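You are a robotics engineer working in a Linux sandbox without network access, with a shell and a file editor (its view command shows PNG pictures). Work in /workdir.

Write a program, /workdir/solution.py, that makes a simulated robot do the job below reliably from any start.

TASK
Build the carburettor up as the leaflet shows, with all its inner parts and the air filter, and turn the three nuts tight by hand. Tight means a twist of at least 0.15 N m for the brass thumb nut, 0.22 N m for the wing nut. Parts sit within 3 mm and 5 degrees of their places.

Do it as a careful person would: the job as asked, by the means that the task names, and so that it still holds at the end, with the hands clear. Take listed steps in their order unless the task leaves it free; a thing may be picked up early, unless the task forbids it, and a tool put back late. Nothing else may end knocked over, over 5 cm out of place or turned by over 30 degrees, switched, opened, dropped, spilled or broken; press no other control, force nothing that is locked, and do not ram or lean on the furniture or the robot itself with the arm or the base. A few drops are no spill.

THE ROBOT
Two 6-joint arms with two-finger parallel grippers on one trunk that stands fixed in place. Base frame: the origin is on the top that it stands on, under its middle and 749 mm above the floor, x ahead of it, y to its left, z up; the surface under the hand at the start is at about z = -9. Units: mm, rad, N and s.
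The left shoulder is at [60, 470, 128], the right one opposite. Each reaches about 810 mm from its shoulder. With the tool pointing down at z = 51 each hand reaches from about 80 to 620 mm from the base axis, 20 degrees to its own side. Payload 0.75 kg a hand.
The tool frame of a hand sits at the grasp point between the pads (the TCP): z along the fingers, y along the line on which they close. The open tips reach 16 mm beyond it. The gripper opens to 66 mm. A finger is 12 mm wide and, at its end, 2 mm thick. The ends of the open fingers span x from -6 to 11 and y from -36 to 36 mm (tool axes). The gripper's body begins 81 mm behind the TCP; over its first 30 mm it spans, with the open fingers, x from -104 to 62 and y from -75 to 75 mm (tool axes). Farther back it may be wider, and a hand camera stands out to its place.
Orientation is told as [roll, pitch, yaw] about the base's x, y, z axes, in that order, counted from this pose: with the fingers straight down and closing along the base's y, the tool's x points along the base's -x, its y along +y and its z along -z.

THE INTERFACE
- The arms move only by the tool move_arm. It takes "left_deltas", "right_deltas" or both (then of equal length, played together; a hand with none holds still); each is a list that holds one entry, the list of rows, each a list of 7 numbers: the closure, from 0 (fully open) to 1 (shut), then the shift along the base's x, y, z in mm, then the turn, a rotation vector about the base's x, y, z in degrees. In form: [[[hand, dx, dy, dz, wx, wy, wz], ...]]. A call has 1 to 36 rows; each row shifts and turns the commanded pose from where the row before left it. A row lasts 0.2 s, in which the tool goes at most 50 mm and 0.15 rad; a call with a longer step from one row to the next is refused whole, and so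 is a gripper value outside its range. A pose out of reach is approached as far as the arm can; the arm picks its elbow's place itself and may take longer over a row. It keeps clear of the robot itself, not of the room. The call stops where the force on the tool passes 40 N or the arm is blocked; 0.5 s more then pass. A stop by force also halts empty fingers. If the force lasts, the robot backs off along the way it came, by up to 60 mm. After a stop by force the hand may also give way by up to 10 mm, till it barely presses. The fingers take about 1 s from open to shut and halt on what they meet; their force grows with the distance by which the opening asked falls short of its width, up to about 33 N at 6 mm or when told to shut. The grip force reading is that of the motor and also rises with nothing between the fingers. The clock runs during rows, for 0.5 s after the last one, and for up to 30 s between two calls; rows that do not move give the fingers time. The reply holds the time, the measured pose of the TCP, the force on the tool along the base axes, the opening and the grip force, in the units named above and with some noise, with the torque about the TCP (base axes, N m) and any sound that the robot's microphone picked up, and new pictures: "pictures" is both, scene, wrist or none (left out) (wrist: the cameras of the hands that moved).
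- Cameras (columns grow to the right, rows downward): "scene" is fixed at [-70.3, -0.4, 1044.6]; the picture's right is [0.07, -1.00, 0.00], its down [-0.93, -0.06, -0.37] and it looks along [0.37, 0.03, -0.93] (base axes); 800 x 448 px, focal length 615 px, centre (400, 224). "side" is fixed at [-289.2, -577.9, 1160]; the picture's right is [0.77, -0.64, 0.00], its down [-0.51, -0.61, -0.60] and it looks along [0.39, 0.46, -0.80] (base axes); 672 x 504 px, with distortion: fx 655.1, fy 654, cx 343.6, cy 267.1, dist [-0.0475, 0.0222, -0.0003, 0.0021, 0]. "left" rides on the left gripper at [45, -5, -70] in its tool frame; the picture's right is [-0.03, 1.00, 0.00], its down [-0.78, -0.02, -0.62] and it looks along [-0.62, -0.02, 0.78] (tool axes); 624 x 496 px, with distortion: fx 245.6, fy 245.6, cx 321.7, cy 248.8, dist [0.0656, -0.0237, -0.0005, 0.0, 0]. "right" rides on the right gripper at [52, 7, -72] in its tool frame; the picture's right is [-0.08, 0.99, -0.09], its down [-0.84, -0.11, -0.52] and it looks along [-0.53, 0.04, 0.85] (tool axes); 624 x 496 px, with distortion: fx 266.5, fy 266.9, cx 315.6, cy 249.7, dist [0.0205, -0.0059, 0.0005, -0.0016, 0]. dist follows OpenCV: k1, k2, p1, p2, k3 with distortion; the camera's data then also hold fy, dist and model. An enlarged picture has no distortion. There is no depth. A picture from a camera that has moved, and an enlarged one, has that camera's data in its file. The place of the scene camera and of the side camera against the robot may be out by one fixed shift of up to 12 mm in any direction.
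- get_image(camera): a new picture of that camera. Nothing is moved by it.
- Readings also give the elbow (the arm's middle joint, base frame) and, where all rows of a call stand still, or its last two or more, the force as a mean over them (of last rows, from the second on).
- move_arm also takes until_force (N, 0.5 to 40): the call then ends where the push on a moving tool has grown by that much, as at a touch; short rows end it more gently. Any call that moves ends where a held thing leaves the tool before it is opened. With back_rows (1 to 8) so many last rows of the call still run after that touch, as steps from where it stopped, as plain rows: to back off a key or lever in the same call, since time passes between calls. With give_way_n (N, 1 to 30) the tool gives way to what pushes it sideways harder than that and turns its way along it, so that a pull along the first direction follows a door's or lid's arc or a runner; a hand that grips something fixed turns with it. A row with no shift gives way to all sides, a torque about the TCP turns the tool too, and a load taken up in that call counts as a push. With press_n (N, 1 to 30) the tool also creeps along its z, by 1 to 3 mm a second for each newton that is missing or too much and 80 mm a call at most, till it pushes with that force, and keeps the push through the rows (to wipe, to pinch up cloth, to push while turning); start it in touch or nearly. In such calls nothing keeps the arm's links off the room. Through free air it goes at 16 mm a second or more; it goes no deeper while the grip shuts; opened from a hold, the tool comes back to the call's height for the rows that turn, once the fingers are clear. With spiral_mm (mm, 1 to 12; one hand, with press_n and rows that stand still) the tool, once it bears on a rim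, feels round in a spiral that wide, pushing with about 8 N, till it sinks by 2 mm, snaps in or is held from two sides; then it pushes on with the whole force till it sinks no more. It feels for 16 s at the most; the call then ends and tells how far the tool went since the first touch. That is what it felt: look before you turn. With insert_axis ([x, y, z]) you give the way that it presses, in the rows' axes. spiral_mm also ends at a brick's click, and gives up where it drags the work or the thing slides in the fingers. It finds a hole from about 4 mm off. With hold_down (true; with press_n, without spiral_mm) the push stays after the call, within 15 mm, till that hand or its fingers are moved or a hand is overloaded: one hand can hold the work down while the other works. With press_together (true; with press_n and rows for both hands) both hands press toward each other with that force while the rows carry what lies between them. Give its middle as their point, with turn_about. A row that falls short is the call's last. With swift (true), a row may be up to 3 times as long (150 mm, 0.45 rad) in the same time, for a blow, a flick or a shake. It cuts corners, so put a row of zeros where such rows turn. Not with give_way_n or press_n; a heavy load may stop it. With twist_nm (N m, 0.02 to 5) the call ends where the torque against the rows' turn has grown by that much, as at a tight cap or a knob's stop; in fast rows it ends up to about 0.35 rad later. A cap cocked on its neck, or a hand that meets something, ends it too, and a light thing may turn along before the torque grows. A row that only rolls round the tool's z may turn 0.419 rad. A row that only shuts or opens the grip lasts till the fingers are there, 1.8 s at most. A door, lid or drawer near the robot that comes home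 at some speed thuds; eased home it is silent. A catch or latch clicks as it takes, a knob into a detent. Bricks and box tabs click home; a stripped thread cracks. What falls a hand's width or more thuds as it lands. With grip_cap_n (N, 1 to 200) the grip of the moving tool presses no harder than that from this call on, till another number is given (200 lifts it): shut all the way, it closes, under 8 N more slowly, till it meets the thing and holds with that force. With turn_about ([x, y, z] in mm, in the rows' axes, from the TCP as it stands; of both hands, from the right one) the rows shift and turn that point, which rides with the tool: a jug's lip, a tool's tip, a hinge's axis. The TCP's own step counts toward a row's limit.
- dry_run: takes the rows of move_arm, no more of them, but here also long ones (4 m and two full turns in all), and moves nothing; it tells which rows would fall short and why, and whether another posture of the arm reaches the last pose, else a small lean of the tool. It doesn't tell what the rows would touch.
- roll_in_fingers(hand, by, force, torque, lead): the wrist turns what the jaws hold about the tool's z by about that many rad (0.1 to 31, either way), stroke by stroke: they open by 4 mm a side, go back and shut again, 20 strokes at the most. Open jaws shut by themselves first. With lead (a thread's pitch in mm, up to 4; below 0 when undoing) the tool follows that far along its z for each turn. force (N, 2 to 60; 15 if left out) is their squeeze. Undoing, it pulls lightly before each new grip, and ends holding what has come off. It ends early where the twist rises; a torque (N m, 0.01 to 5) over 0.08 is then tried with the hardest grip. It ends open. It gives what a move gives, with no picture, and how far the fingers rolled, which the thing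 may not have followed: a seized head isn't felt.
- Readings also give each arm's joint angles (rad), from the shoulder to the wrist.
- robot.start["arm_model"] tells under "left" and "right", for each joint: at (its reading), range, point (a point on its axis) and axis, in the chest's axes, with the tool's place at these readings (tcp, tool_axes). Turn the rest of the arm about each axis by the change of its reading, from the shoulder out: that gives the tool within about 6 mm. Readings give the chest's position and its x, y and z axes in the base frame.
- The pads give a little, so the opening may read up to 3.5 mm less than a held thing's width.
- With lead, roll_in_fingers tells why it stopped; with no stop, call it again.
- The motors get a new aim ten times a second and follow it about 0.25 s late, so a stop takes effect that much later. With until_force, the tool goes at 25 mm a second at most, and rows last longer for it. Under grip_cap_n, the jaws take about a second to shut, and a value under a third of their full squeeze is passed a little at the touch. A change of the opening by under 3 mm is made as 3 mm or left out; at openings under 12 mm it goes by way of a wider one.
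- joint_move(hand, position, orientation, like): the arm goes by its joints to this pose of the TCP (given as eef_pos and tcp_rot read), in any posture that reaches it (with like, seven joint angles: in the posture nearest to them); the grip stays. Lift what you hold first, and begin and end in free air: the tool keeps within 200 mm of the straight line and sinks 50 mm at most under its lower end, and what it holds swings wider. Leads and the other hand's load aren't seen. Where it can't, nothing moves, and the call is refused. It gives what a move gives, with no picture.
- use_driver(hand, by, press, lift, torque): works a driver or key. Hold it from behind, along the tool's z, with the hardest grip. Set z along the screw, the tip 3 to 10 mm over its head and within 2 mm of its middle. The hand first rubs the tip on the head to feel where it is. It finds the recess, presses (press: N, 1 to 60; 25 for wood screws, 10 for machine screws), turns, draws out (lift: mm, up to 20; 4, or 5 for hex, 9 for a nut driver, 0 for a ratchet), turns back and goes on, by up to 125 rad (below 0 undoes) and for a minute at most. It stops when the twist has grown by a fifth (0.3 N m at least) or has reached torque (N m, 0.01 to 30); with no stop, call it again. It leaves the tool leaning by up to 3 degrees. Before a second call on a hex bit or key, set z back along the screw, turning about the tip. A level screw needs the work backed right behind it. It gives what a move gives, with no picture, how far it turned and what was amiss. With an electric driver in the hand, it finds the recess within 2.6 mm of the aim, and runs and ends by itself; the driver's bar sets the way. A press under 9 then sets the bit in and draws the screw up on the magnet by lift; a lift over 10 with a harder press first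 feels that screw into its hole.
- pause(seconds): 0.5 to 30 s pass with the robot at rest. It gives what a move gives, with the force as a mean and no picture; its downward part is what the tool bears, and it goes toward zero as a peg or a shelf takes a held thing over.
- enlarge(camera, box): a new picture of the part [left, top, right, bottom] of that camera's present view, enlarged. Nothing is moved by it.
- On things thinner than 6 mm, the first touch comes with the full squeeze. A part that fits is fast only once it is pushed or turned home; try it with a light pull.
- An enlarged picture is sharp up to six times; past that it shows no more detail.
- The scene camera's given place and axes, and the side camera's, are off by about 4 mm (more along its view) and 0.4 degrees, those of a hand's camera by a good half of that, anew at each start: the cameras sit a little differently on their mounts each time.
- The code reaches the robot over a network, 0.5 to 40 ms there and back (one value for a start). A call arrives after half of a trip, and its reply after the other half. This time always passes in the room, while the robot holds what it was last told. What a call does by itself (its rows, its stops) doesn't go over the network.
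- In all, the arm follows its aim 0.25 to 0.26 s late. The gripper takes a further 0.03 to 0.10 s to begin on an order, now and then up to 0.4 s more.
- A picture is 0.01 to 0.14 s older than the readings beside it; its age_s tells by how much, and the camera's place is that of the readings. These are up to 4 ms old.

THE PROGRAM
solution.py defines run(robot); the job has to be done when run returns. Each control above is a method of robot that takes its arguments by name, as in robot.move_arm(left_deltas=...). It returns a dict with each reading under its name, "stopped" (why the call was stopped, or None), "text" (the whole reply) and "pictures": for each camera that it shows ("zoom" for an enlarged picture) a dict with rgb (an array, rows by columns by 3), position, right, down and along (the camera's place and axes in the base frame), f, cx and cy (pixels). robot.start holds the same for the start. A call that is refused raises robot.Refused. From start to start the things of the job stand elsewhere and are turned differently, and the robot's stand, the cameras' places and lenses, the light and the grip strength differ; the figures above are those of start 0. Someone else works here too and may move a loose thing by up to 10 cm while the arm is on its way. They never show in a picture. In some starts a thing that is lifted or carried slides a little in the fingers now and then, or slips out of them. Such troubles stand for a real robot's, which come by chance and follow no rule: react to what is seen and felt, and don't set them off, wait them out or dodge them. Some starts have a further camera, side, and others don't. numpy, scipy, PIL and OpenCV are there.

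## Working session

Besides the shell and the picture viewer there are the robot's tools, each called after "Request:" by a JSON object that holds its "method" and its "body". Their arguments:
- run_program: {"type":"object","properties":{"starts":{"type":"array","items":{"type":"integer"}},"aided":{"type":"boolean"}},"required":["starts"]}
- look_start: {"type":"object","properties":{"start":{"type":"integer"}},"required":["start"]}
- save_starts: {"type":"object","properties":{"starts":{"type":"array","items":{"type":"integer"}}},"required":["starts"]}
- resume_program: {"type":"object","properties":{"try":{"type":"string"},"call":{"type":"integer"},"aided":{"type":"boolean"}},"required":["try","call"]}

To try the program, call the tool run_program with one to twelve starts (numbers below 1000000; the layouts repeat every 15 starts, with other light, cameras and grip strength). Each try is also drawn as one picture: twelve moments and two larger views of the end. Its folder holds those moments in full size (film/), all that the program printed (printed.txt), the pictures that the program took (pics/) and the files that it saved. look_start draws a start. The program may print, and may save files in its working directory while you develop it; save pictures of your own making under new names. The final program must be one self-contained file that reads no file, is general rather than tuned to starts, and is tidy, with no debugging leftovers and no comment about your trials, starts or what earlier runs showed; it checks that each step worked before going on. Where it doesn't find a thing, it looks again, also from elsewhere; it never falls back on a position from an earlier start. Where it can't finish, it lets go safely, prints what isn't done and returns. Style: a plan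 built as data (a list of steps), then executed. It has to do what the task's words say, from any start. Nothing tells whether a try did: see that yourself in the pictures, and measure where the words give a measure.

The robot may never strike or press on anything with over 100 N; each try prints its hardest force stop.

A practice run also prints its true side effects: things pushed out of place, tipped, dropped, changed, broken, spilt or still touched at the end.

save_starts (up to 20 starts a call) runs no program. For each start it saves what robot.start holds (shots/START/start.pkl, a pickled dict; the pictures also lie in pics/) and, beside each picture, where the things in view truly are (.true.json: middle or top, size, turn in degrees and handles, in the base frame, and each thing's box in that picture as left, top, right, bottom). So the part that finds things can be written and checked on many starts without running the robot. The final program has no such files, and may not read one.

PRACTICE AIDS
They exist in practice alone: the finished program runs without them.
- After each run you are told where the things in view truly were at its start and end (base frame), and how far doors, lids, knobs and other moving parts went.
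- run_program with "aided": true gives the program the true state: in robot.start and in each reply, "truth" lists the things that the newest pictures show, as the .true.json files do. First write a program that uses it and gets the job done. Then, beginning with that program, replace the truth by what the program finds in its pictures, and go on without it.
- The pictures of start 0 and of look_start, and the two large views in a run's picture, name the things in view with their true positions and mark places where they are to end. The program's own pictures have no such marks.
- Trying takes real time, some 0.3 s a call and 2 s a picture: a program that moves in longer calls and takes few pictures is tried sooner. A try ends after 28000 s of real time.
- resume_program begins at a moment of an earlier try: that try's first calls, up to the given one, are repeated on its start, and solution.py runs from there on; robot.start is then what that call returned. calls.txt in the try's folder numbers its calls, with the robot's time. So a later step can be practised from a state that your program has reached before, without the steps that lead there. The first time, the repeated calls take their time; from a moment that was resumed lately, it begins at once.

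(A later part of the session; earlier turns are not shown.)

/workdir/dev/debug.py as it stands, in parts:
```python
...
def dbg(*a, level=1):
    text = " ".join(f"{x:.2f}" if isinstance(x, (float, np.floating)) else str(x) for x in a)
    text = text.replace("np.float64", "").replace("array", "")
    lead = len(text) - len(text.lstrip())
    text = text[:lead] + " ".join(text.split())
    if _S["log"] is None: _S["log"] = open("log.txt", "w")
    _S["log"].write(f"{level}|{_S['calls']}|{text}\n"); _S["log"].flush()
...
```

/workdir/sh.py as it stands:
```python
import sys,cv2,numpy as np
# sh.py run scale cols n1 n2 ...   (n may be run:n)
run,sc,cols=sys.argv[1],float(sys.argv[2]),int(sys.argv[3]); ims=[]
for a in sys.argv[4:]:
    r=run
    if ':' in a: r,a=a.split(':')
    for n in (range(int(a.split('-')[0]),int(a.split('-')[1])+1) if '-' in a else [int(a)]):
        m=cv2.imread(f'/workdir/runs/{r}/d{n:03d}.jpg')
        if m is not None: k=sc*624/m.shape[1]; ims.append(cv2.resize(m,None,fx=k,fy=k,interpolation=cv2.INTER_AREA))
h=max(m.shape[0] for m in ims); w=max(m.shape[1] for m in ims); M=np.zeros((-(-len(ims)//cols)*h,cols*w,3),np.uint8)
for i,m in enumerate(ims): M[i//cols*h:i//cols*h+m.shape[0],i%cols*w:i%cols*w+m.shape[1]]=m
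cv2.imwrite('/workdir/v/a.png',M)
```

```bash
cd /workdir; for r in runs/03[0-6]* runs/040*; do echo -n "$(basename $r) "; grep -hE "^[0-9]+\|top cover \[" $r/log.txt | sed 's/np.float64//g; s/array//g' | cut -c14-22 | tr '\n' ' '; grep -h "inspect top cover" $r/log.txt | awk '{print $7}' | head -4 | tr '\n' ' '; echo -n " | float "; grep -h "inspect float" $r/log.txt | awk '{print $6}' | head -4 | tr '\n' ' '; echo -n " | gasket "; grep -h "inspect gasket" $r/log.txt | awk '{print $6}' | head -4 | tr '\n' ' '; echo; done; cat src/60_bench.py; python sh.py 040_start178 1.5 2 17 18 261 262
```

```text
030_start148  | float 0.11  | gasket 
031_start148  | float 0.86 0.02 0.68 0.74  | gasket 
032_start148  | float 0.87 0.03 0.67 0.72  | gasket 
033_start148  | float 0.85 0.82  | gasket 
034_start156 0.77 0.75  | float 0.88 0.89  | gasket 0.90 0.89 
034_start158 0.75 0.71  | float 0.84 0.88  | gasket 0.88 0.88 
034_start160 0.72 0.70  | float 0.89 0.91  | gasket 0.90 0.90 
034_start162 0.14 0.77 0.75  | float 0.81 0.90  | gasket 0.94 0.92 
035_start156  | float  | gasket 
036_start150 0.78 0.76  | float 0.87 0.88  | gasket 0.91 0.91 
036_start151 0.75 0.74  | float 0.84 0.83  | gasket 0.92 0.87 
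036_start152 0.77 0.74  | float 0.90 0.92  | gasket 0.91 0.87 
036_start153 0.70 0.68  | float 0.90 0.93  | gasket 0.90 0.89 
036_start154 0.81 0.77  | float 0.90 0.88  | gasket 0.90 0.87 
036_start155 0.77 0.75  | float 0.87 0.89  | gasket 0.91 0.89 0.86 0.87 
036_start157 0.79 0.78  | float 0.92 0.90  | gasket 0.87 0.81 
036_start159 0.79 0.75  | float 0.87 0.88  | gasket 0.89 0.88 
040_start166 0.79 0.79  | float 0.67 0.84  | gasket 0.93 0.88 
040_start173 0.77 0.74  | float 0.84 0.82  | gasket 0.89 0.90 
040_start175 0.79 0.77  | float 0.86 0.90  | gasket 0.91 0.89 
040_start176 0.83 0.83  | float 0.90 0.91  | gasket 0.91 0.90 
040_start178 0.61 0.62 0.63 0.64  | float 0.90 0.86  | gasket 0.92 0.92 
040_start179 0.76 0.77  | float 0.88 0.85  | gasket 0.96 0.93 
040_start186 0.78 0.77  | float 0.88 0.89  | gasket 0.91 0.91 0.85 0.83 
040_start191 0.82 0.80  | float 0.91 0.90  | gasket 0.93 0.93 
# ---------------------------------------------------------------------------------------------
# The bench: what stands where, and the looks that tell it
# ---------------------------------------------------------------------------------------------

POSSIBLE, SURE, IN_USE = 0.25, 0.55, 2.0
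STOCK = {FILTER: 1, LID: 1, GASKET: 1, COVER: 1, RACK: 1, BOOSTER: 2, CHOKE: 2, STRAINER: 1,
         THUMB_NUT: 2, FLOAT: 1, WING_NUT: 1}
POLE = Solid([tube(-20, 60, 52), tube(0, 105, 33), tube(0, 500, 26, frame=pose((0, 0, 95), (0, -0.33, 0)))])
ARM_BASE = Solid([Prism(-20, 1, Outline(150, 102, x=-48)), Prism(0, 12, Outline(150, 102, 90, x=-48)),
                  tube(0, 85, 72), tube(0, 170, 50)])
BULK = Solid([Prism(-200, -81, Outline(83, 75, x=-21)), Prism(-100, -56, Outline(24, 34, x=60)),
              Prism(-81, 16, Outline(22, 50, x=4))])


@dataclass(eq=False)
class Thing:
    """A loose part; the frame of one that is held is given in the tool's frame."""
    kind: Kind
    frame: np.ndarray
    likeness: float = 1.0
    grip: Grip = None


class Bench:
    def __init__(self, robot):
        self.robot = robot
        self.lenses = robot.start["pictures"]
        self.fixed = [name for name in ("scene", "side") if name in self.lenses]
        self.calibration = Calibration(robot.start)
        self.arms = {side: Arm(robot, side, self.calibration) for side in SHOULDERS}
        self.loose, self.seated = [], [(BODY, pose())]
        self.leaflet, self.bare_spots, self.failed_grasps, self.solids = [], [], [], {}
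        self.unseen_height = 42.0
        self.fixtures = [(POLE, pose())] + [(ARM_BASE, upright(*place[:2])) for place in SHOULDERS.values()]

    @property
    def body(self):
        return self.calibration.body

    @property
    def scale(self):
        return round(self.calibration.scale, 3)

    @property
    def level(self):
        return self.body[2, 3] - BODY.levels[0] * self.scale

    def solid(self, kind):
        if (kind, self.scale) not in self.solids:
            self.solids[kind, self.scale] = Solid(kind.prisms, self.scale)
        return self.solids[kind, self.scale]

    @property
    def assembly(self):
        """The body with the parts that are seated, and its pose."""
        stage = len(self.seated), self.scale
        if stage not in self.solids:
            prisms = [prism for kind, frame in self.seated for prism in moved(kind.prisms, frame)]
            self.solids[stage] = Solid(prisms, self.scale)
        return self.solids[stage], self.body

    def seat(self, step):
        return self.body @ scaled(dict(self.seated)[step.on] @ step.seat, self.scale)

    def middle(self, thing):
        return apply(thing.frame, self.solid(thing.kind).middle)

    def other(self, arm):
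        return next(one for one in self.arms.values() if one is not arm)

    def things(self, but=None):
        """The solid and the pose of all that is known to stand on the bench."""
        loose = [(self.solid(one.kind), one.frame) for one in self.loose if one is not but]
        return loose + self.fixtures + self.leaflet + [self.assembly]

    def obstacles(self, arm):
        return self.things() + [(BULK, self.other(arm).tool)]

    def room(self, points):
        """How far each point is from the things that stand on the bench."""
        return np.min([solid.distance(frame, points) for solid, frame in self.things()], axis=0)

    # Pictures

    def camera_frame(self, camera):
        mount = self.calibration.mount(camera)
        return self.arms[camera].tool @ mount if camera in self.arms else mount

    def enlarged(self, camera, corner, size):
        box = np.rint(np.r_[corner, corner + size]).astype(int).tolist()
        return self.robot.enlarge(camera=camera, box=box)["pictures"]["zoom"]

    def picture(self, camera, corner, size, pieces):
        """This part of a camera's view with the fingers masked, taken in so many pieces a side."""
        data = self.enlarged(camera, corner, size)
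        if pieces > 1:
            piece = size / (pieces - 0.2)
            data = stitched(data, [self.enlarged(camera, corner + (size - piece) * k / (pieces - 1), piece)
                                   for k in np.ndindex(pieces, pieces)])
        picture = Picture(data, self.camera_frame(camera))
        for arm in self.arms.values():
            for finger in apply(arm.tool, Hand(arm.gap).fingers):
                for section in range(3):
                    picture.mask(finger[section:section + 2].reshape(-1, 3))
        return picture

    def look(self, camera, point, radius, pieces=1):
        """An enlarged picture of what lies within the radius of the point."""
        whole = Picture(self.lenses[camera], self.camera_frame(camera))
        size = whole.size * np.clip(2 * radius * whole.pixels_per_mm(point) / whole.size[1], 1 / 6, 1)
        corner = np.clip(whole.project(point) - size / 2, 0, whole.size - size)
        return self.picture(camera, corner, size, pieces)

    def overview(self, camera):
        """All that the camera sees, in one sharp picture."""
        return self.picture(camera, np.zeros(2), np.array(self.lenses[camera]["rgb"].shape[1::-1]), 3)

    def body_in(self, picture, doubt, others):
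        solid, body = self.assembly
        doubts = [doubt] * 3 + [doubt / 200] * 3
        frames = [body @ upright(yaw=yaw) for yaw, in lattice((doubt / 140, 0.04))]
        found = locate(solid, frames, [picture], 2 * doubt, doubts, others, step=max(1.0, doubt / 6))
        for reach in (8, 5, 3) if doubt > 3 else ():
            again = fit(solid, found.frame, [picture], doubts, reach, others)
            found = again if again.support > found.support - 0.02 else found
        return found

    def look_at_body(self, camera, point, radius, doubt=1.5, others=(), pieces=1):
        """A look and the body as found in it, which also goes into the calibration."""
        picture, arm = self.look(camera, point, radius, pieces), self.arms.get(camera)
        found = self.body_in(picture, doubt, others)
        if found.support < 0.55:
            wider = self.body_in(picture, doubt + 5, others)
            found = wider if wider.support > found.support + 0.06 else found
        solid, body = self.assembly  #D
        dbg_pic(picture, [(solid, found.frame)], f"{camera} body {found.support:.2f} {difference(found.frame, body) * [1, 1, 1, 57, 57, 57]}", level=2)  #D
        if found.support > 0.6:
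            self.calibration.add(camera, picture, found, *((arm.joints, arm.moment) if arm else ()))
            if self.calibration.surprise > 25: dbg("  surprise", camera, self.calibration.surprise)  #D
        return picture, found

    def placed(self, camera, picture, found, others):
        """The picture with the pose that best suits both the calibration and the body found in it."""
        solid, body = self.assembly
        seen, picture.frame = inverse(picture.frame) @ found.frame, self.camera_frame(camera)
        close = fit(solid, picture.frame @ seen, [picture], [1] * 3 + [0.002] * 3, 1.3, others, body)
        dbg("  placed", camera, "%.2f %.2f" % (found.support, close.support), difference(close.frame, body) * [1, 1, 1, 57, 57, 57], level=2)  #D
        if close.support > found.support - 0.1:
            seen = inverse(picture.frame) @ close.frame
        picture.frame = body @ inverse(seen)
        return picture

    def looks_at_body(self, cameras, point, radius, others, pieces=1):
        """Looks that are placed by the body in them; if none shows it, they keep their own poses."""
        looks = [(camera, *self.look_at_body(camera, point, radius, 1.5, others, pieces)) for camera in cameras]
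        return ([self.placed(*look, others) for look in looks if look[2].support > 0.35]
                or [look[1] for look in looks])

    def look_at_fingers(self, arm):
        """Ties a hand's camera to its fingers."""
        picture = self.look(arm.side, apply(arm.tool, (3, 0, 4)), 40)
        picture.masked[:] = 0
        found = locate(Hand(arm.gap), [arm.tool], [picture], 5, [3] * 3 + [0.004] * 3, rise=6)
        dbg_pic(picture, [(Hand(arm.gap), found.frame)], f"fingers {found.support:.2f} {apply(inverse(arm.tool), found.frame[:3, 3])}")  #D
        return found.support > 0.45 and self.calibration.add(arm.side, picture, found, fingers=True)

    # Finding things

    def find_body(self, pictures):
        area = at_height(lattice((300, 2.5), (400, 2.5)) + (250, 0), -5)
        found = [one for picture in pictures for one in candidates(picture, BODY, USUAL_SCALE, area, 12)]
        score, frame = max(found, key=itemgetter(0), default=(0, None))
        dbg("body", score, frame[:3, 3], yaw_of(frame) / DEG)  #D
        if score > 0.35:
            self.calibration.begin(upright(*frame[:3, 3], yaw_of(frame)))
        return score > 0.35

    def find_leaflet(self, pictures):
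        """The leaflet stands behind the body and leans back; its foot is where the paper begins."""
        xs, ys, feet = np.arange(-400, 400, 5.0), np.arange(140, 400, 5.0), []
        ground = raised(self.body, self.level - self.body[2, 3])
        grid = apply(ground, np.stack(np.meshgrid(xs, ys, [0]), -1))
        for picture in pictures:
            paper = np.uint8(picture.share(grid, "paper") > 0.5)
            paper = cv2.morphologyEx(paper, cv2.MORPH_OPEN, np.ones((1, 41)), borderValue=0)
            rows = np.flatnonzero(paper.any(1))
            if len(rows) and rows[0] > 4:
                feet.append((ys[rows[0]] - 5, *xs[paper[rows[0]:rows[0] + 4].any(0)][[0, -1]]))
        if feet:
            foot, left, right = max(feet, key=lambda one: min(one[2] - one[1], 380) - one[0])
            board = Prism(0, 300, Outline((right - left) / 2 + 10, 60, y=60))
            self.leaflet = [(Solid([board]), ground @ pose(((left + right) / 2, foot, 0), (-20 * DEG, 0, 0)))]
        dbg("leaflet", feet)  #D

    def free_area(self, picture):
        """Points on the bench within reach that the picture shows."""
        area = at_height(lattice((400, 2.5), (640, 2.5)) + (200, 0), self.level)
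        area = area[np.min([norm(area - place, axis=1) for place in SHOULDERS.values()], axis=0) < 640]
        area = area[picture.cells(picture.project(area))[2] & (norm(area[:, :2], axis=1) > 55)]
        for solid, frame in [(Solid([Prism(-60, 25, DECK)], self.scale), self.body)] + self.leaflet:
            area = area[~solid.hides(frame, picture, area + (0, 0, 20))]
        return area

    def survey(self, pictures, kind, areas):
        """Where the pictures may show parts of this kind that aren't known yet, likeliest first."""
        found = []
        for picture, area in zip(pictures, areas):
            for thing in self.loose:
                if thing.likeness > SURE:
                    corner = self.solid(thing.kind).skin.max(0) - self.solid(thing.kind).middle
                    local = apply(inverse(thing.frame), area) - self.solid(thing.kind).middle
                    area = area[Outline(*corner[:2], corner[:2].min()).distance(local) > 2]
            found += [Thing(kind, frame, score) for score, frame in candidates(picture, kind, self.scale, area)]
        places = np.array([self.middle(thing) for thing in found])
        best = peaks([thing.likeness - POSSIBLE for thing in found], places, 6, self.solid(kind).radius)
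        return [found[k] for k in best]

    def blots(self, picture, area, kind):
        """Points where the bench shows something unknown that has this kind's colour and size."""
        solid, patches = self.solid(kind), area[:, None] + at_height(lattice((3, 3), (3, 3)), 0)
        shares = picture.share(patches, kind.colours) - picture.share(patches, "green")
        area, shares = area[shares > 0.35], shares[shares > 0.35]
        for other, frame in self.things():
            shares[other.hides(frame, picture, area, 6)] = 0
        return area[peaks(shares * on_bench(picture, area, solid.radius + 12) - 0.3, area, 3, 60)]

    def fallen(self, kind, frame, pictures, seat):
        """The likeliest pose in the pictures of a part that has fallen from the frame."""
        solid = self.solid(kind)
        middle, step, reach = apply(frame, solid.middle), 2.4 + solid.radius / 50, 110 - solid.radius
        half = max(middle[2] - self.level, 0) / 2 + 10
        places = lattice((reach, step), (reach, step), (half, step)) + (*middle[:2], self.level + half)
        room = np.minimum(self.room(places), places[:, 2] - self.level)
        places = places[(room > -4) & (room < solid.radius + 3)]
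        around = places[:, None] + 0.5 * solid.radius * lattice((1, 1), (1, 1), (1, 1))
        places = places[np.mean([picture.share(around, kind.colours) > 0 for picture in pictures], axis=0) > 0.5]
        twins = [one.frame for one in self.loose if one.kind is kind]
        twins += [self.body @ scaled(place, self.scale) for one, place in self.seated if one is kind]
        others = [(other, place) for other, place in self.things() if other.distance(place, [middle])[0] < 120]

        def odds(place):
            """How well this pose goes with the part's colour and with the things that are known."""
            core = apply(place, solid.core)
            if (norm((apply(place, solid.middle) - middle)[:2]) > 140
                    or any(norm(apply(twin - place, solid.middle)) < 8 for twin in twins)):
                return 0.0
            overlap = np.maximum(np.maximum(-self.room(core), self.level - core[:, 2]), 0).mean()
            share = np.mean([picture.share(core, kind.colours) for picture in pictures])
            return min(1.0, 0.5 + share) / (1 + overlap ** 2)

        yaw = yaw_of(pose(turn=turn_between(frame[:3, 2], np.eye(3)[2])) @ frame)
        scores, frames = zip(*tumbled_poses(kind, solid, pictures, np.r_[places, [middle]], yaw, step), (0, seat))
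        marks = np.array([np.r_[apply(place, solid.middle), place[:3, 2] * solid.radius] for place in frames])
        starts = [frames[k] for k in peaks(np.multiply(scores, list(map(odds, frames))), marks, 16, 8)]

        def refined(start):
            turns = ways_round(kind, 0.25) if kind.turns > 1 else [pose()]
            doubts = [4] * 3 + [0.2] * 3
            place = locate(solid, [start @ turn for turn in turns], pictures, 2, doubts, others, 3, 2).frame
            place = fit(solid, place, pictures, doubts, 2, others).frame
            supports = [fit(solid, place, [picture], [1] * 3 + [0.03] * 3, 1, others).support for picture in pictures]
            return Thing(kind, place, np.mean(supports) * odds(place))

        best = max(map(refined, starts + [seat, frame]), key=attrgetter("likeness"))
        rolled = [best.frame @ pose(solid.middle + (0, 0, shift), (k * np.pi / 2, 0, 0)) @ pose(-solid.middle)
                  for k, shift in ((1, 0), (2, 0), (3, 0), (2, 5), (2, -5))]
        return max([best, *map(refined, rolled)], key=attrgetter("likeness"))

    def free_spots(self, radius):
        """Bare points of the bench with nothing within the radius."""
        return self.bare_spots[self.room(self.bare_spots) > radius]

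    def take_stock(self, pictures):
        areas = [self.free_area(picture) for picture in pictures]
        for kind, count in STOCK.items():
            found = self.survey(pictures, kind, areas)
            dbg(kind.name, [(round(t.likeness, 2), self.middle(t).round()) for t in found[:count + 1]])  #D
            self.loose += found[:count]
            if kind is RACK and found:
                self.loose += [Thing(part, found[0].frame @ scaled(slot, self.scale)) for part, slot in RACK_SLOTS]
        spots = at_height(lattice((180, 15), (300, 15)) + (280, 0), self.level)
        discs = spots[:, None] + at_height(lattice((25, 5), (25, 5)), 0)
        self.bare_spots = spots[np.any([picture.share(discs, "green") > 0.95 for picture in pictures], axis=0)]
        self.bare_spots = self.free_spots(25)
        dbg("bare", len(self.bare_spots))  #D
        for picture in pictures: dbg_pic(picture, [(self.solid(t.kind), t.frame) for t in self.loose] + self.fixtures + self.leaflet, "stock")  #D
```

View /workdir/v/a.png

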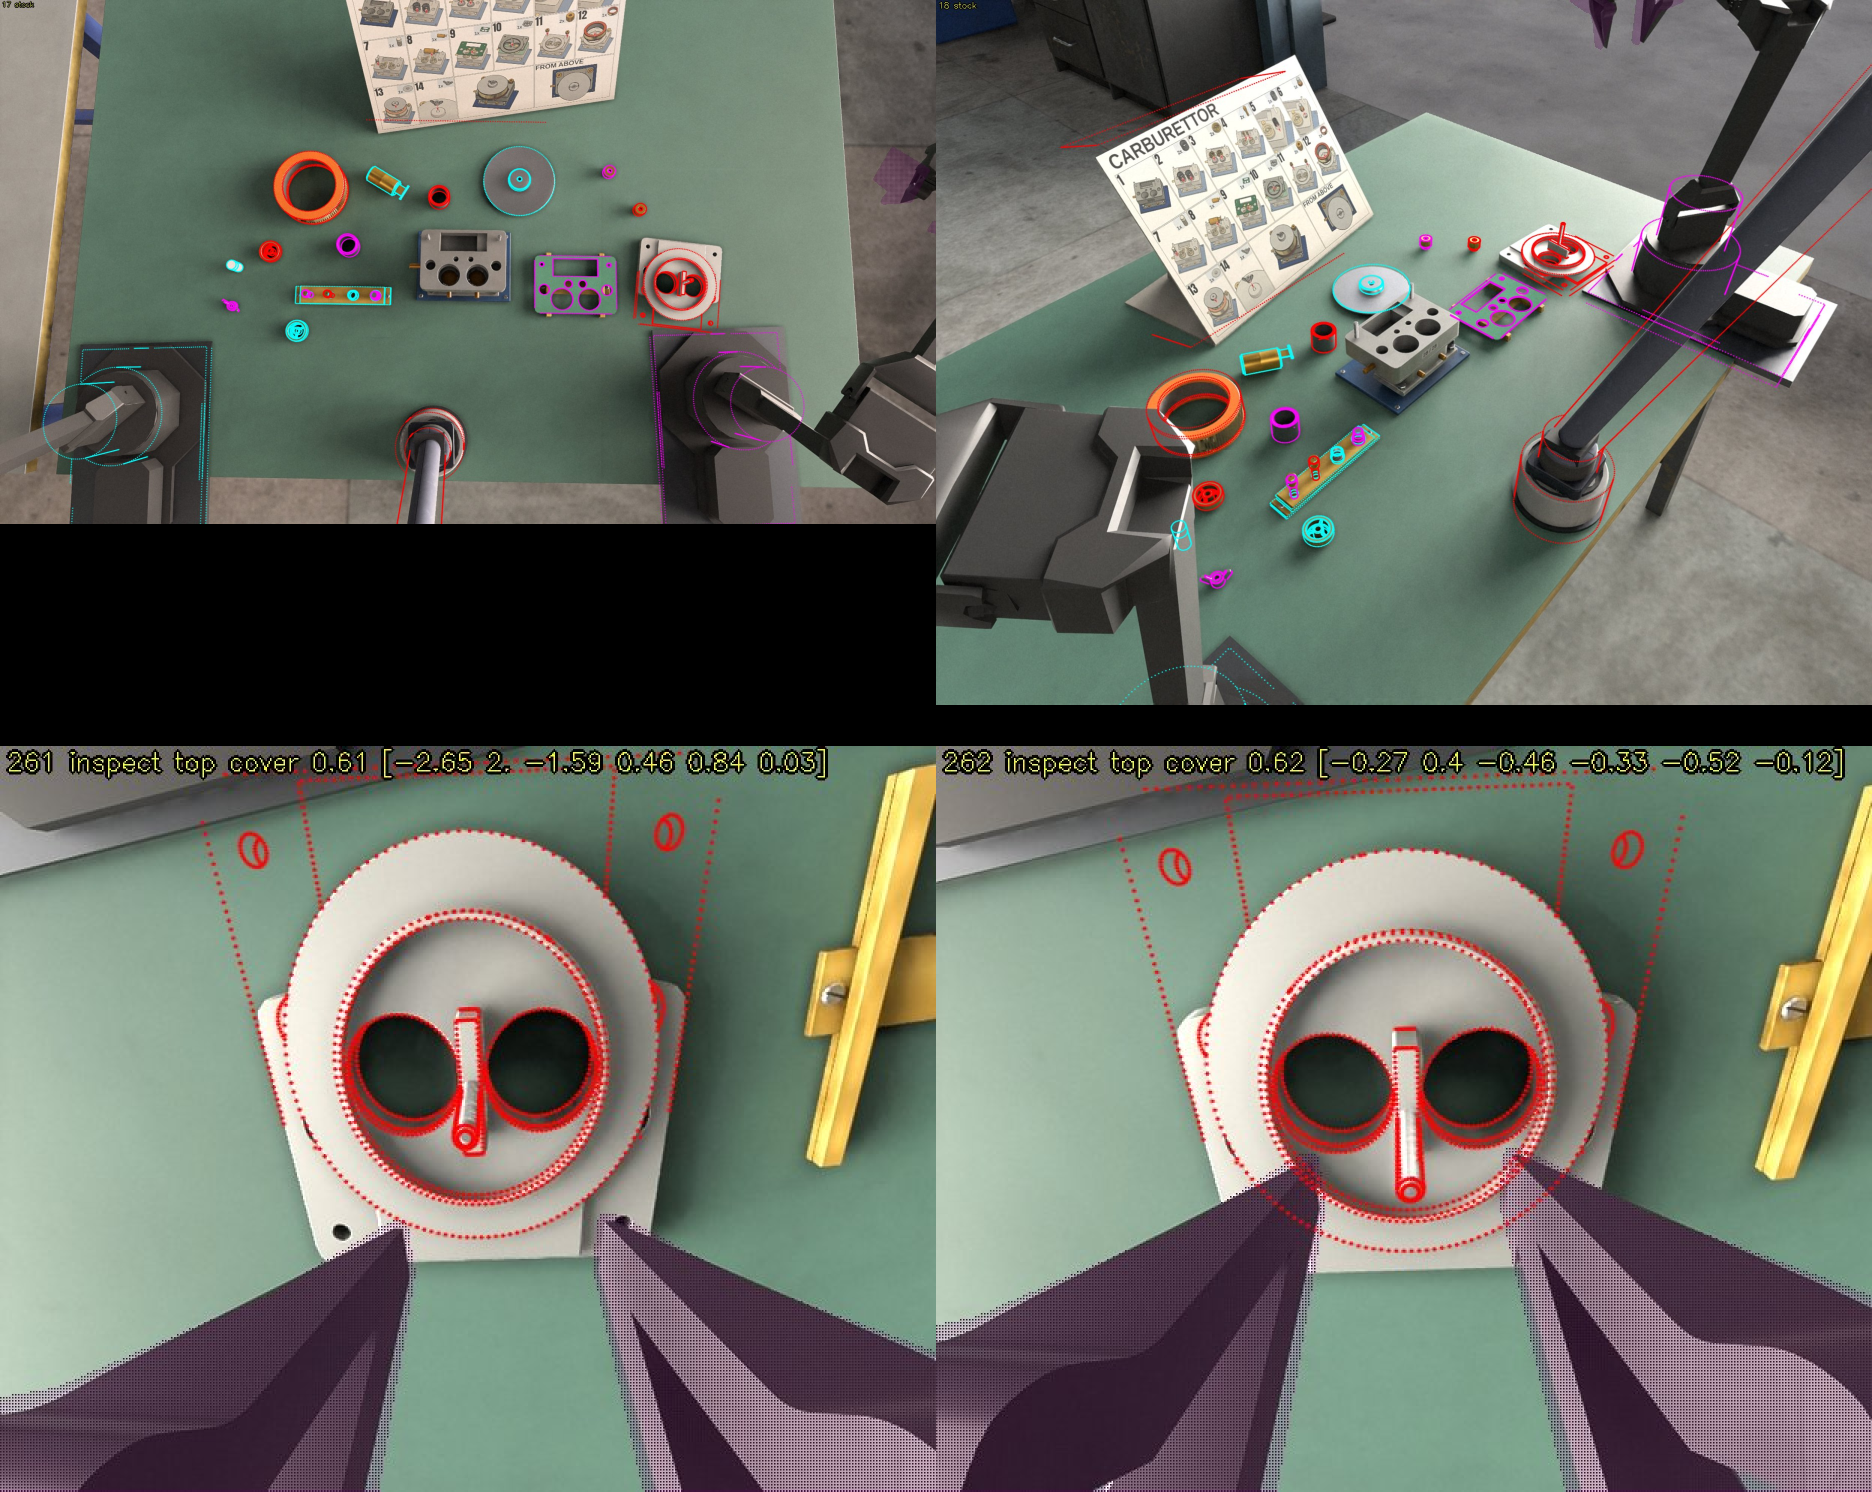

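```bash
cd /workdir; cat dev/lib.py; cat dev/debug.py 2>/dev/null || ls dev src; cat src/90_plan.py; ls runs/040_start178 | grep -v jpg; ls runs/040_start178/pics | head -30; ls runs/040_start178/pics | wc -l; ls shots | tr '\n' ' '
```

```text
import os; os.environ["OMP_NUM_THREADS"]="1"; os.environ["OPENBLAS_NUM_THREADS"]="1"
import glob,pickle,sys,time
_src=''.join(open(f).read() for f in sorted(glob.glob('/workdir/src/[1-8]*.py')))
open('/workdir/dev/_all.py','w').write(_src)
def dbg(*a,level=1):
    if level<=VERB: print(*a)
VERB=0
def dbg_pic(*a,**k): pass
def dbg_reply(*a): pass
exec(compile(_src,'/workdir/dev/_all.py','exec'))
np.set_printoptions(precision=2,suppress=True,linewidth=200)
def load(run):
    L=pickle.load(open(f'/workdir/runs/{run}/log.pkl','rb')); out={}
    for l in L:
        if 'pic' in l:
            l['path']=f'/workdir/runs/{run}/'+l['name']; out[int(l['name'][1:4])]=l
    return out
def getpic(l):
    d=dict(l['pic'],rgb=cv2.imread(l['path'])[:,:,::-1]); return Picture(d,camera_pose(d))
def draw(p,items,txt='',k=1):
    m=p.rgb[:,:,::-1].copy()
    if k!=1: m=cv2.resize(m,None,fx=k,fy=k,interpolation=cv2.INTER_CUBIC)
    for i,(s,f) in enumerate(items):
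        P,_,w=s.edges(f,p)
        for u,ww in zip((p.project(P)+.5)*k-.5,w):
            if abs(u).max()<5000: cv2.circle(m,tuple((u*16).round().astype(int).tolist()),12,[(0,0,255),(255,0,255),(255,255,0)][i%3] if ww==1 else (255,80,0),-1,cv2.LINE_AA,4)
    cv2.putText(m,txt,(4,14),0,.45,(0,0,0),3); cv2.putText(m,txt,(4,14),0,.45,(0,255,255),1)
    return m
def sheet(ims,cols=3,name='a',sc=1):
    if sc!=1: ims=[cv2.resize(m,None,fx=sc,fy=sc,interpolation=cv2.INTER_AREA) for m in ims]
    h=max(m.shape[0] for m in ims); w=max(m.shape[1] for m in ims); rows=-(-len(ims)//cols)
    M=np.zeros((rows*h,cols*w,3),np.uint8)
    for i,m in enumerate(ims): M[i//cols*h:i//cols*h+m.shape[0],i%cols*w:i%cols*w+m.shape[1]]=m
    cv2.imwrite('/workdir/v/'+name+'.png',M)
def toolpose(r,side): return pose(r[side+'_eef_pos'],Rotation.from_euler('xyz',r[side+'_tcp_rot']).as_matrix()@np.diag([-1.,1,-1]))

import json,io,copyreg
class _R: start=None
exec(open('/workdir/src/90_plan.py').read().split('def run')[0])
def state(run,k,name='state'):
    st=pickle.load(open(f'/workdir/shots/0/start.pkl','rb'))
    class U(pickle.Unpickler):
        def persistent_load(s,k): return {"robot":_R,"lenses":st['pictures'],"empty":{}}[k] if k in("robot","lenses","empty") else None if k.startswith('step') else globals()[k]
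    b=U(open(f'/workdir/runs/{run}/{name}{k}.pkl','rb')).load()['bench']; b.__dict__.setdefault('failed_grasps',[]); b.__dict__.setdefault('unseen_height',42.); return b
def zoom(run,call):
    d=json.load(open(f'/workdir/runs/{run}/pics/{call:03d}_zoom.json')); d['rgb']=cv2.imread(f'/workdir/runs/{run}/pics/{call:03d}_zoom.png')[:,:,::-1]; return d

import re
def zooms(run):
    calls=[int(l.split()[0]) for l in open(f'/workdir/runs/{run}/calls.txt') if 'enlarge' in l]
    fs=sorted(glob.glob(f'/workdir/runs/{run}/pics/*_zoom.png'),key=lambda f:int(f.split('/')[-1].split('_')[0]))
    return dict(zip(calls[-len(fs):],fs))
def views(run,step,words=('load','seat','inspect')):
    """groups: (call, word, scale, frame, pictures)"""
    L=open(f'/workdir/runs/{run}/log.txt').read(); c0=int(re.search(rf'\|(\d+)\|STEP {step} ',L)[1]); m=re.search(rf'\|(\d+)\|STEP {step+1} ',L); c1=int(m[1]) if m else 1e9
    Z=zooms(run); f=open(f'/workdir/runs/{run}/pics.pkl','rb'); G={}
    off=len(open(f'/workdir/runs/{run}/calls.txt').read().splitlines())-int(L.splitlines()[-1].split('|')[1])
    while True:
        try: n,c,txt,frame,focal,centre,mask,items=pickle.load(f)
        except EOFError: break
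        if not c0<c<=c1 or txt.split()[0] not in words: continue
        for k in (c,c-1,c-2):
            if k+off in Z:
                d=json.load(open(Z[k+off][:-3]+'json'))
                if abs(d['cx']-.5-centre[0])<.1 and abs(d['cy']-.5-centre[1])<.1 and abs(d['f']-focal[0])<.1: break
        else: continue
        d['rgb']=cv2.imread(Z[k+off])[:,:,::-1]; p=Picture(d,frame); p.masked=cv2.imdecode(mask,0); p.n=n
        G.setdefault(c,[c,txt.split()[0],*(items[0] if items else (0,None)),[]])[-1].append(p)
    return list(G.values())

def traced(run,k):
    i,frame,rows=pickle.load(open(f'/workdir/runs/{run}/tracepics{k}.pkl','rb')); P=[]
    for rgb,fr,focal,centre,mask in rows:
        p=Picture(dict(rgb=cv2.imdecode(rgb,1),f=focal[0],fy=focal[1],cx=centre[0]+.5,cy=centre[1]+.5),fr); p.masked=cv2.imdecode(mask,0); P.append(p)
    return state(run,k,'trace'),PLAN[i],frame,P


import time as _time
np.set_printoptions(precision=2, suppress=True, linewidth=220)
_S = dict(n=0, t=0.0, calls=0, log=None)
def dbg(*a, level=1):
    text = " ".join(f"{x:.2f}" if isinstance(x, (float, np.floating)) else str(x) for x in a)
    text = text.replace("np.float64", "").replace("array", "")
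    lead = len(text) - len(text.lstrip())
    text = text[:lead] + " ".join(text.split())
    if _S["log"] is None: _S["log"] = open("log.txt", "w")
    _S["log"].write(f"{level}|{_S['calls']}|{text}\n"); _S["log"].flush()
def dbg_reply(arm, r):
    _S["t"] = r["time_s"]
    known = ("time_s", "left_", "right_", "chest", "left joints", "right joints")
    extra = [l for l in r["text"].splitlines() if l.strip() and not l.startswith(known)]
    dbg("    reply", arm.side[0], "F", r[arm.side + "_force"], "T", r[arm.side + "_ft_torque"], "gap", arm.gap, r[arm.side + "_grasp_force"], level=3)
    if r["stopped"] or extra: dbg("    TEXT", r["stopped"], extra, level=1 if r["stopped"] or len(extra) > 1 else 3)
def dbg_data(*a):
    import pickle
    with open("data.pkl", "ab") as f: pickle.dump((_S["calls"],) + a, f)
def dbg_pic(p, items, txt="", level=1):
    m = p.rgb[:, :, ::-1].copy()
    m[::2, ::2][p.masked[::2, ::2] > 0] = (90, 0, 90)
    for i, (s, f) in enumerate(items):
        P, _, w = s.edges(f, p)
        for u, ww in zip(p.project(P), w):
            if abs(u).max() < 5000: cv2.circle(m, tuple((u * 16).round().astype(int).tolist()), 12, [(0, 0, 255), (255, 255, 0), (255, 0, 255)][i % 3], -1, cv2.LINE_AA, 4)
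    _S["n"] += 1
    t = f"{_S['n']} " + " ".join(txt.split())
    cv2.putText(m, t, (4, 16), 0, .55, (0, 0, 0), 3); cv2.putText(m, t, (4, 16), 0, .55, (0, 255, 255), 1)
    cv2.imwrite("d%03d.jpg" % _S["n"], m, [cv2.IMWRITE_JPEG_QUALITY, 85])
    dbg("  pic", t, level=level)
    import pickle
    with open("pics.pkl", "ab") as f: pickle.dump((_S["n"], _S["calls"], txt, p.frame, p.focal, p.centre, cv2.imencode(".png", p.masked)[1], [(s.scale if hasattr(s, "scale") else 0, fr) for s, fr in items]), f)
import pickle as _pk, io as _io, base64 as _b64, zlib as _zl
def _names(): return {id(v): k for k, v in globals().items() if isinstance(v, (Kind, type)) and getattr(v, "__module__", None) == Kind.__module__}
def dbg_save(job, name):
    names = _names()
    class P(_pk.Pickler):
        def persistent_id(s, o):
            if o is job.robot: return "robot"
            if o is job.bench.lenses: return "lenses"
            if o is job.bench.solids: return "empty"
            if isinstance(o, Step): return "step%d" % [x is o for x in PLAN].index(True)
            return names.get(id(o))
        def reducer_override(s, o):
            if id(type(o)) in names:
                import copyreg
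                return copyreg._reconstructor, (type(o), object, None), {k: v for k, v in o.__dict__.items() if k not in ("rims", "core", "skin")}
            return NotImplemented
    with open(name, "wb") as f: P(f).dump(job.__dict__)
def dbg_resume(job):
    if not STATE:
        return False
    class U(_pk.Unpickler):
        def persistent_load(s, k): return {"robot": job.robot, "lenses": job.bench.lenses, "empty": {}}[k] if k in ("robot", "lenses", "empty") else PLAN[int(k[4:])] if k.startswith("step") else globals()[k]
    state = U(_io.BytesIO(_zl.decompress(_b64.b64decode(STATE)))).load()
    state["bench"].__dict__ = {**job.bench.__dict__, **state["bench"].__dict__}
    for side, a in state["bench"].arms.items(): a.__dict__ = {**job.bench.arms[side].__dict__, **a.__dict__}; a.read(job.robot.start)
    job.__dict__.update(state)
    if not len(job.bench.bare_spots):
        job.bench.bare_spots = at_height(lattice((180, 15), (300, 15)) + (280, 0), job.bench.level); job.bench.bare_spots = job.bench.free_spots(25)
    return True
def dbg_step(job, step):
    k = [s is step for s in PLAN].index(True)
    if k == LAST + 1 or FIRST <= k <= LAST:
        dbg(f"STEP {k} {step.kind.name} t={_S['t']:.0f} cpu={_time.process_time():.0f}")
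        dbg_save(job, f"state{k}.pkl")
    return not FIRST <= k <= LAST
def dbg_trace(job, step, frame, pictures):
    k = _S["traces"] = _S.get("traces", 0) + 1
    dbg_save(job, f"trace{k}.pkl")
    rows = [(cv2.imencode(".png", p.rgb)[1], p.frame, p.focal, p.centre, cv2.imencode(".png", p.masked)[1]) for p in pictures]
    _pk.dump(([s is step for s in PLAN].index(True), frame, rows), open(f"tracepics{k}.pkl", "wb"))
    dbg("  TRACE", k, f"cpu={_time.process_time():.0f}")
def dbg_drop(job, arm, step, where):
    if not DROPS: return
    k = [s is step for s in PLAN].index(True)
    rng = np.random.default_rng([k, int(abs(job.robot.start["left_eef_pos"][0]) * 10)])
    if k in _S.setdefault("dropped", []) or rng.random() > DROPS or ("lift", "seat")[rng.random() < 0.0] != where: return
    _S["dropped"].append(k)
    if where == "lift": _S["carry"] = rng.random(); return
    small = job.bench.solid(step.kind).radius < 22
    lean = rng.uniform(-1, 1) * (0.7 if small and where == "lift" else 0.12)
    tip = pose(FINGERTIP)
    goal = pose(np.r_[rng.normal(0, 2, 2), rng.uniform(-5, 15) if where == "seat" else 5]) @ arm.tool @ tip @ pose(turn=(0, lean, 0)) @ inverse(tip)
    if strain(arm.side, goal) < NEVER: arm.slide(goal)
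    dbg("DROP", where, lean / DEG)
    arm.open_to(arm.gap + 9); job.robot.pause(seconds=0.5); arm.shut(step.kind.squeeze)
    raise Mishap("dropped for a test")
if DROPS:
    _follow = Arm.follow
    def _follow_drop(self, path, careful=True, free=True):
        if careful or not self.load or "carry" not in _S: return _follow(self, path, careful, free)
        k = min(int(_S.pop("carry") * len(path)) + 3, 34)
        _S["open"] = 1 - (self.gap + 12) / 66
        _follow(self, path[:k], careful, free)
        dbg("DROP", "carry", k, len(path), (self.tool @ self.load.frame)[:3, 3])
        self.shut(self.load.kind.squeeze)
        raise Mishap("dropped for a test")
    Arm.follow = _follow_drop
    _tighten, _check = Job.tighten, Job.check_seat
    Job.tighten = lambda self, arm, cameras, step: self.regrip(arm, cameras, step)
    Job.check_seat = lambda self, arm, cameras, step, guided: self.bench.seated.append((step.kind, raised(step.seat, 6))) if step.kind.twist else _check(self, arm, cameras, step, guided)
class _Counted:
    def __init__(s, robot): s.robot, s.start, s.Refused = robot, robot.start, robot.Refused
    def __getattr__(s, name):
        def call(**k):
            _S["calls"] += 1
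            if "open" in _S and name == "move_arm":
                c = _S.pop("open")
                for row in (k.get("left_deltas") or k["right_deltas"])[0][-3:]: row[0] = c
            return getattr(s.robot, name)(**k)
        return call
_run = run
def run(robot):
    import traceback
    robot = _Counted(robot)
    if "left" not in robot.start.get("pictures", {}) or "scene" not in robot.start["pictures"]:
        robot.start = dict(robot.pause(seconds=0.5), pictures={})
        for c in ("scene", "side", "left", "right"):
            try:
                r = robot.get_image(camera=c); robot.start["pictures"][c] = r["pictures"][c]
            except Exception as e: pass
    try: _run(robot)
    except Exception: dbg("CRASH", traceback.format_exc()[-900:]); print(traceback.format_exc()[-600:])
    dbg(f"END t={_S['t']:.0f} cpu={_time.process_time():.0f}")
PLAN = [
    Step(CHOKE, on=BODY, seat=upright(23, -25, -26), depth=26),
    Step(CHOKE, on=BODY, seat=upright(-23, -25, -26), depth=26),
    Step(BOOSTER, on=BODY, seat=upright(23, -25, -1), depth=5),
    Step(BOOSTER, on=BODY, seat=upright(-23, -25, -1), depth=5),
    Step(EMULSION, on=BODY, seat=upright(12, 1, -25.3), depth=25.3),
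    Step(EMULSION, on=BODY, seat=upright(-12, 1, -25.3), depth=25.3),
    Step(SPRING, on=BODY, seat=upright(53, -9, -26), depth=26, sunk=True),
    Step(PLUNGER, on=BODY, seat=upright(53, -9, -10), depth=10),
    Step(STRAINER, on=BODY, seat=upright(-53, -9, -25.6), depth=25.6),
    Step(FLOAT, on=BODY, seat=upright(0, 29, -26), depth=26),
    Step(GASKET, on=BODY, seat=upright(0, 0, 0), depth=25.7),
    Step(COVER, on=BODY, seat=upright(0, 0, 1.6), depth=24.1),
    Step(THUMB_NUT, on=BODY, seat=upright(57, 34, 13.5), depth=12.2),
    Step(THUMB_NUT, on=BODY, seat=upright(-57, 34, 13.5), depth=12.2),
    Step(FILTER, on=COVER, seat=upright(0, -25, 17), depth=5),
    Step(LID, on=COVER, seat=upright(0, -25, 50.5), depth=25.7),
    Step(WING_NUT, on=COVER, seat=upright(0, -25, 67.3), depth=8.9),
]


def run(robot):
    job, steps = Job(robot), list(PLAN)
    if dbg_resume(job): Job.get_ready = lambda self: None  #D
    steps = steps[FIRST:]  #D
    try:
        job.get_ready()
        while steps:
            if dbg_step(job, steps[0]): return  #D
            if not job.carry_out(steps[0]):
                if DROPS: dbg("FAILED"); job.clear_hands(); job.last_seen = None; steps.pop(0); continue  #D
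                break
            steps.pop(0)
        job.clear_hands()
    except Mishap as mishap:
        print(f"Trouble: {mishap}.")
    print("Not done: " + ", ".join(step.kind.name for step in steps) + "." if steps else "The carburettor is built up.")
    dbg("RESULT", len(steps), "left")  #D
calls.txt
data.pkl
film
film.png
log.txt
pics
pics.pkl
printed.txt
solution.py
state0.pkl
state1.pkl
state10.pkl
state11.pkl
state2.pkl
state3.pkl
state4.pkl
state5.pkl
state6.pkl
state7.pkl
state8.pkl
state9.pkl
trace1.pkl
trace2.pkl
tracepics1.pkl
tracepics2.pkl
000_left.json
000_left.png
000_right.json
000_right.png
000_scene.json
000_scene.png
000_side.json
000_side.png
006_zoom.json
006_zoom.png
007_zoom.json
007_zoom.png
008_zoom.json
008_zoom.png
009_zoom.json
009_zoom.png
010_zoom.json
010_zoom.png
011_zoom.json
011_zoom.png
012_zoom.json
012_zoom.png
013_zoom.json
013_zoom.png
014_zoom.json
014_zoom.png
015_zoom.json
015_zoom.png
016_zoom.json
016_zoom.png
964
0 1 10 11 12 13 14 15 16 17 18 19 2 20 21 22 23 24 25 26 27 28 29 3 31 34 39 4 44 5 59 6 7 8 9 
```

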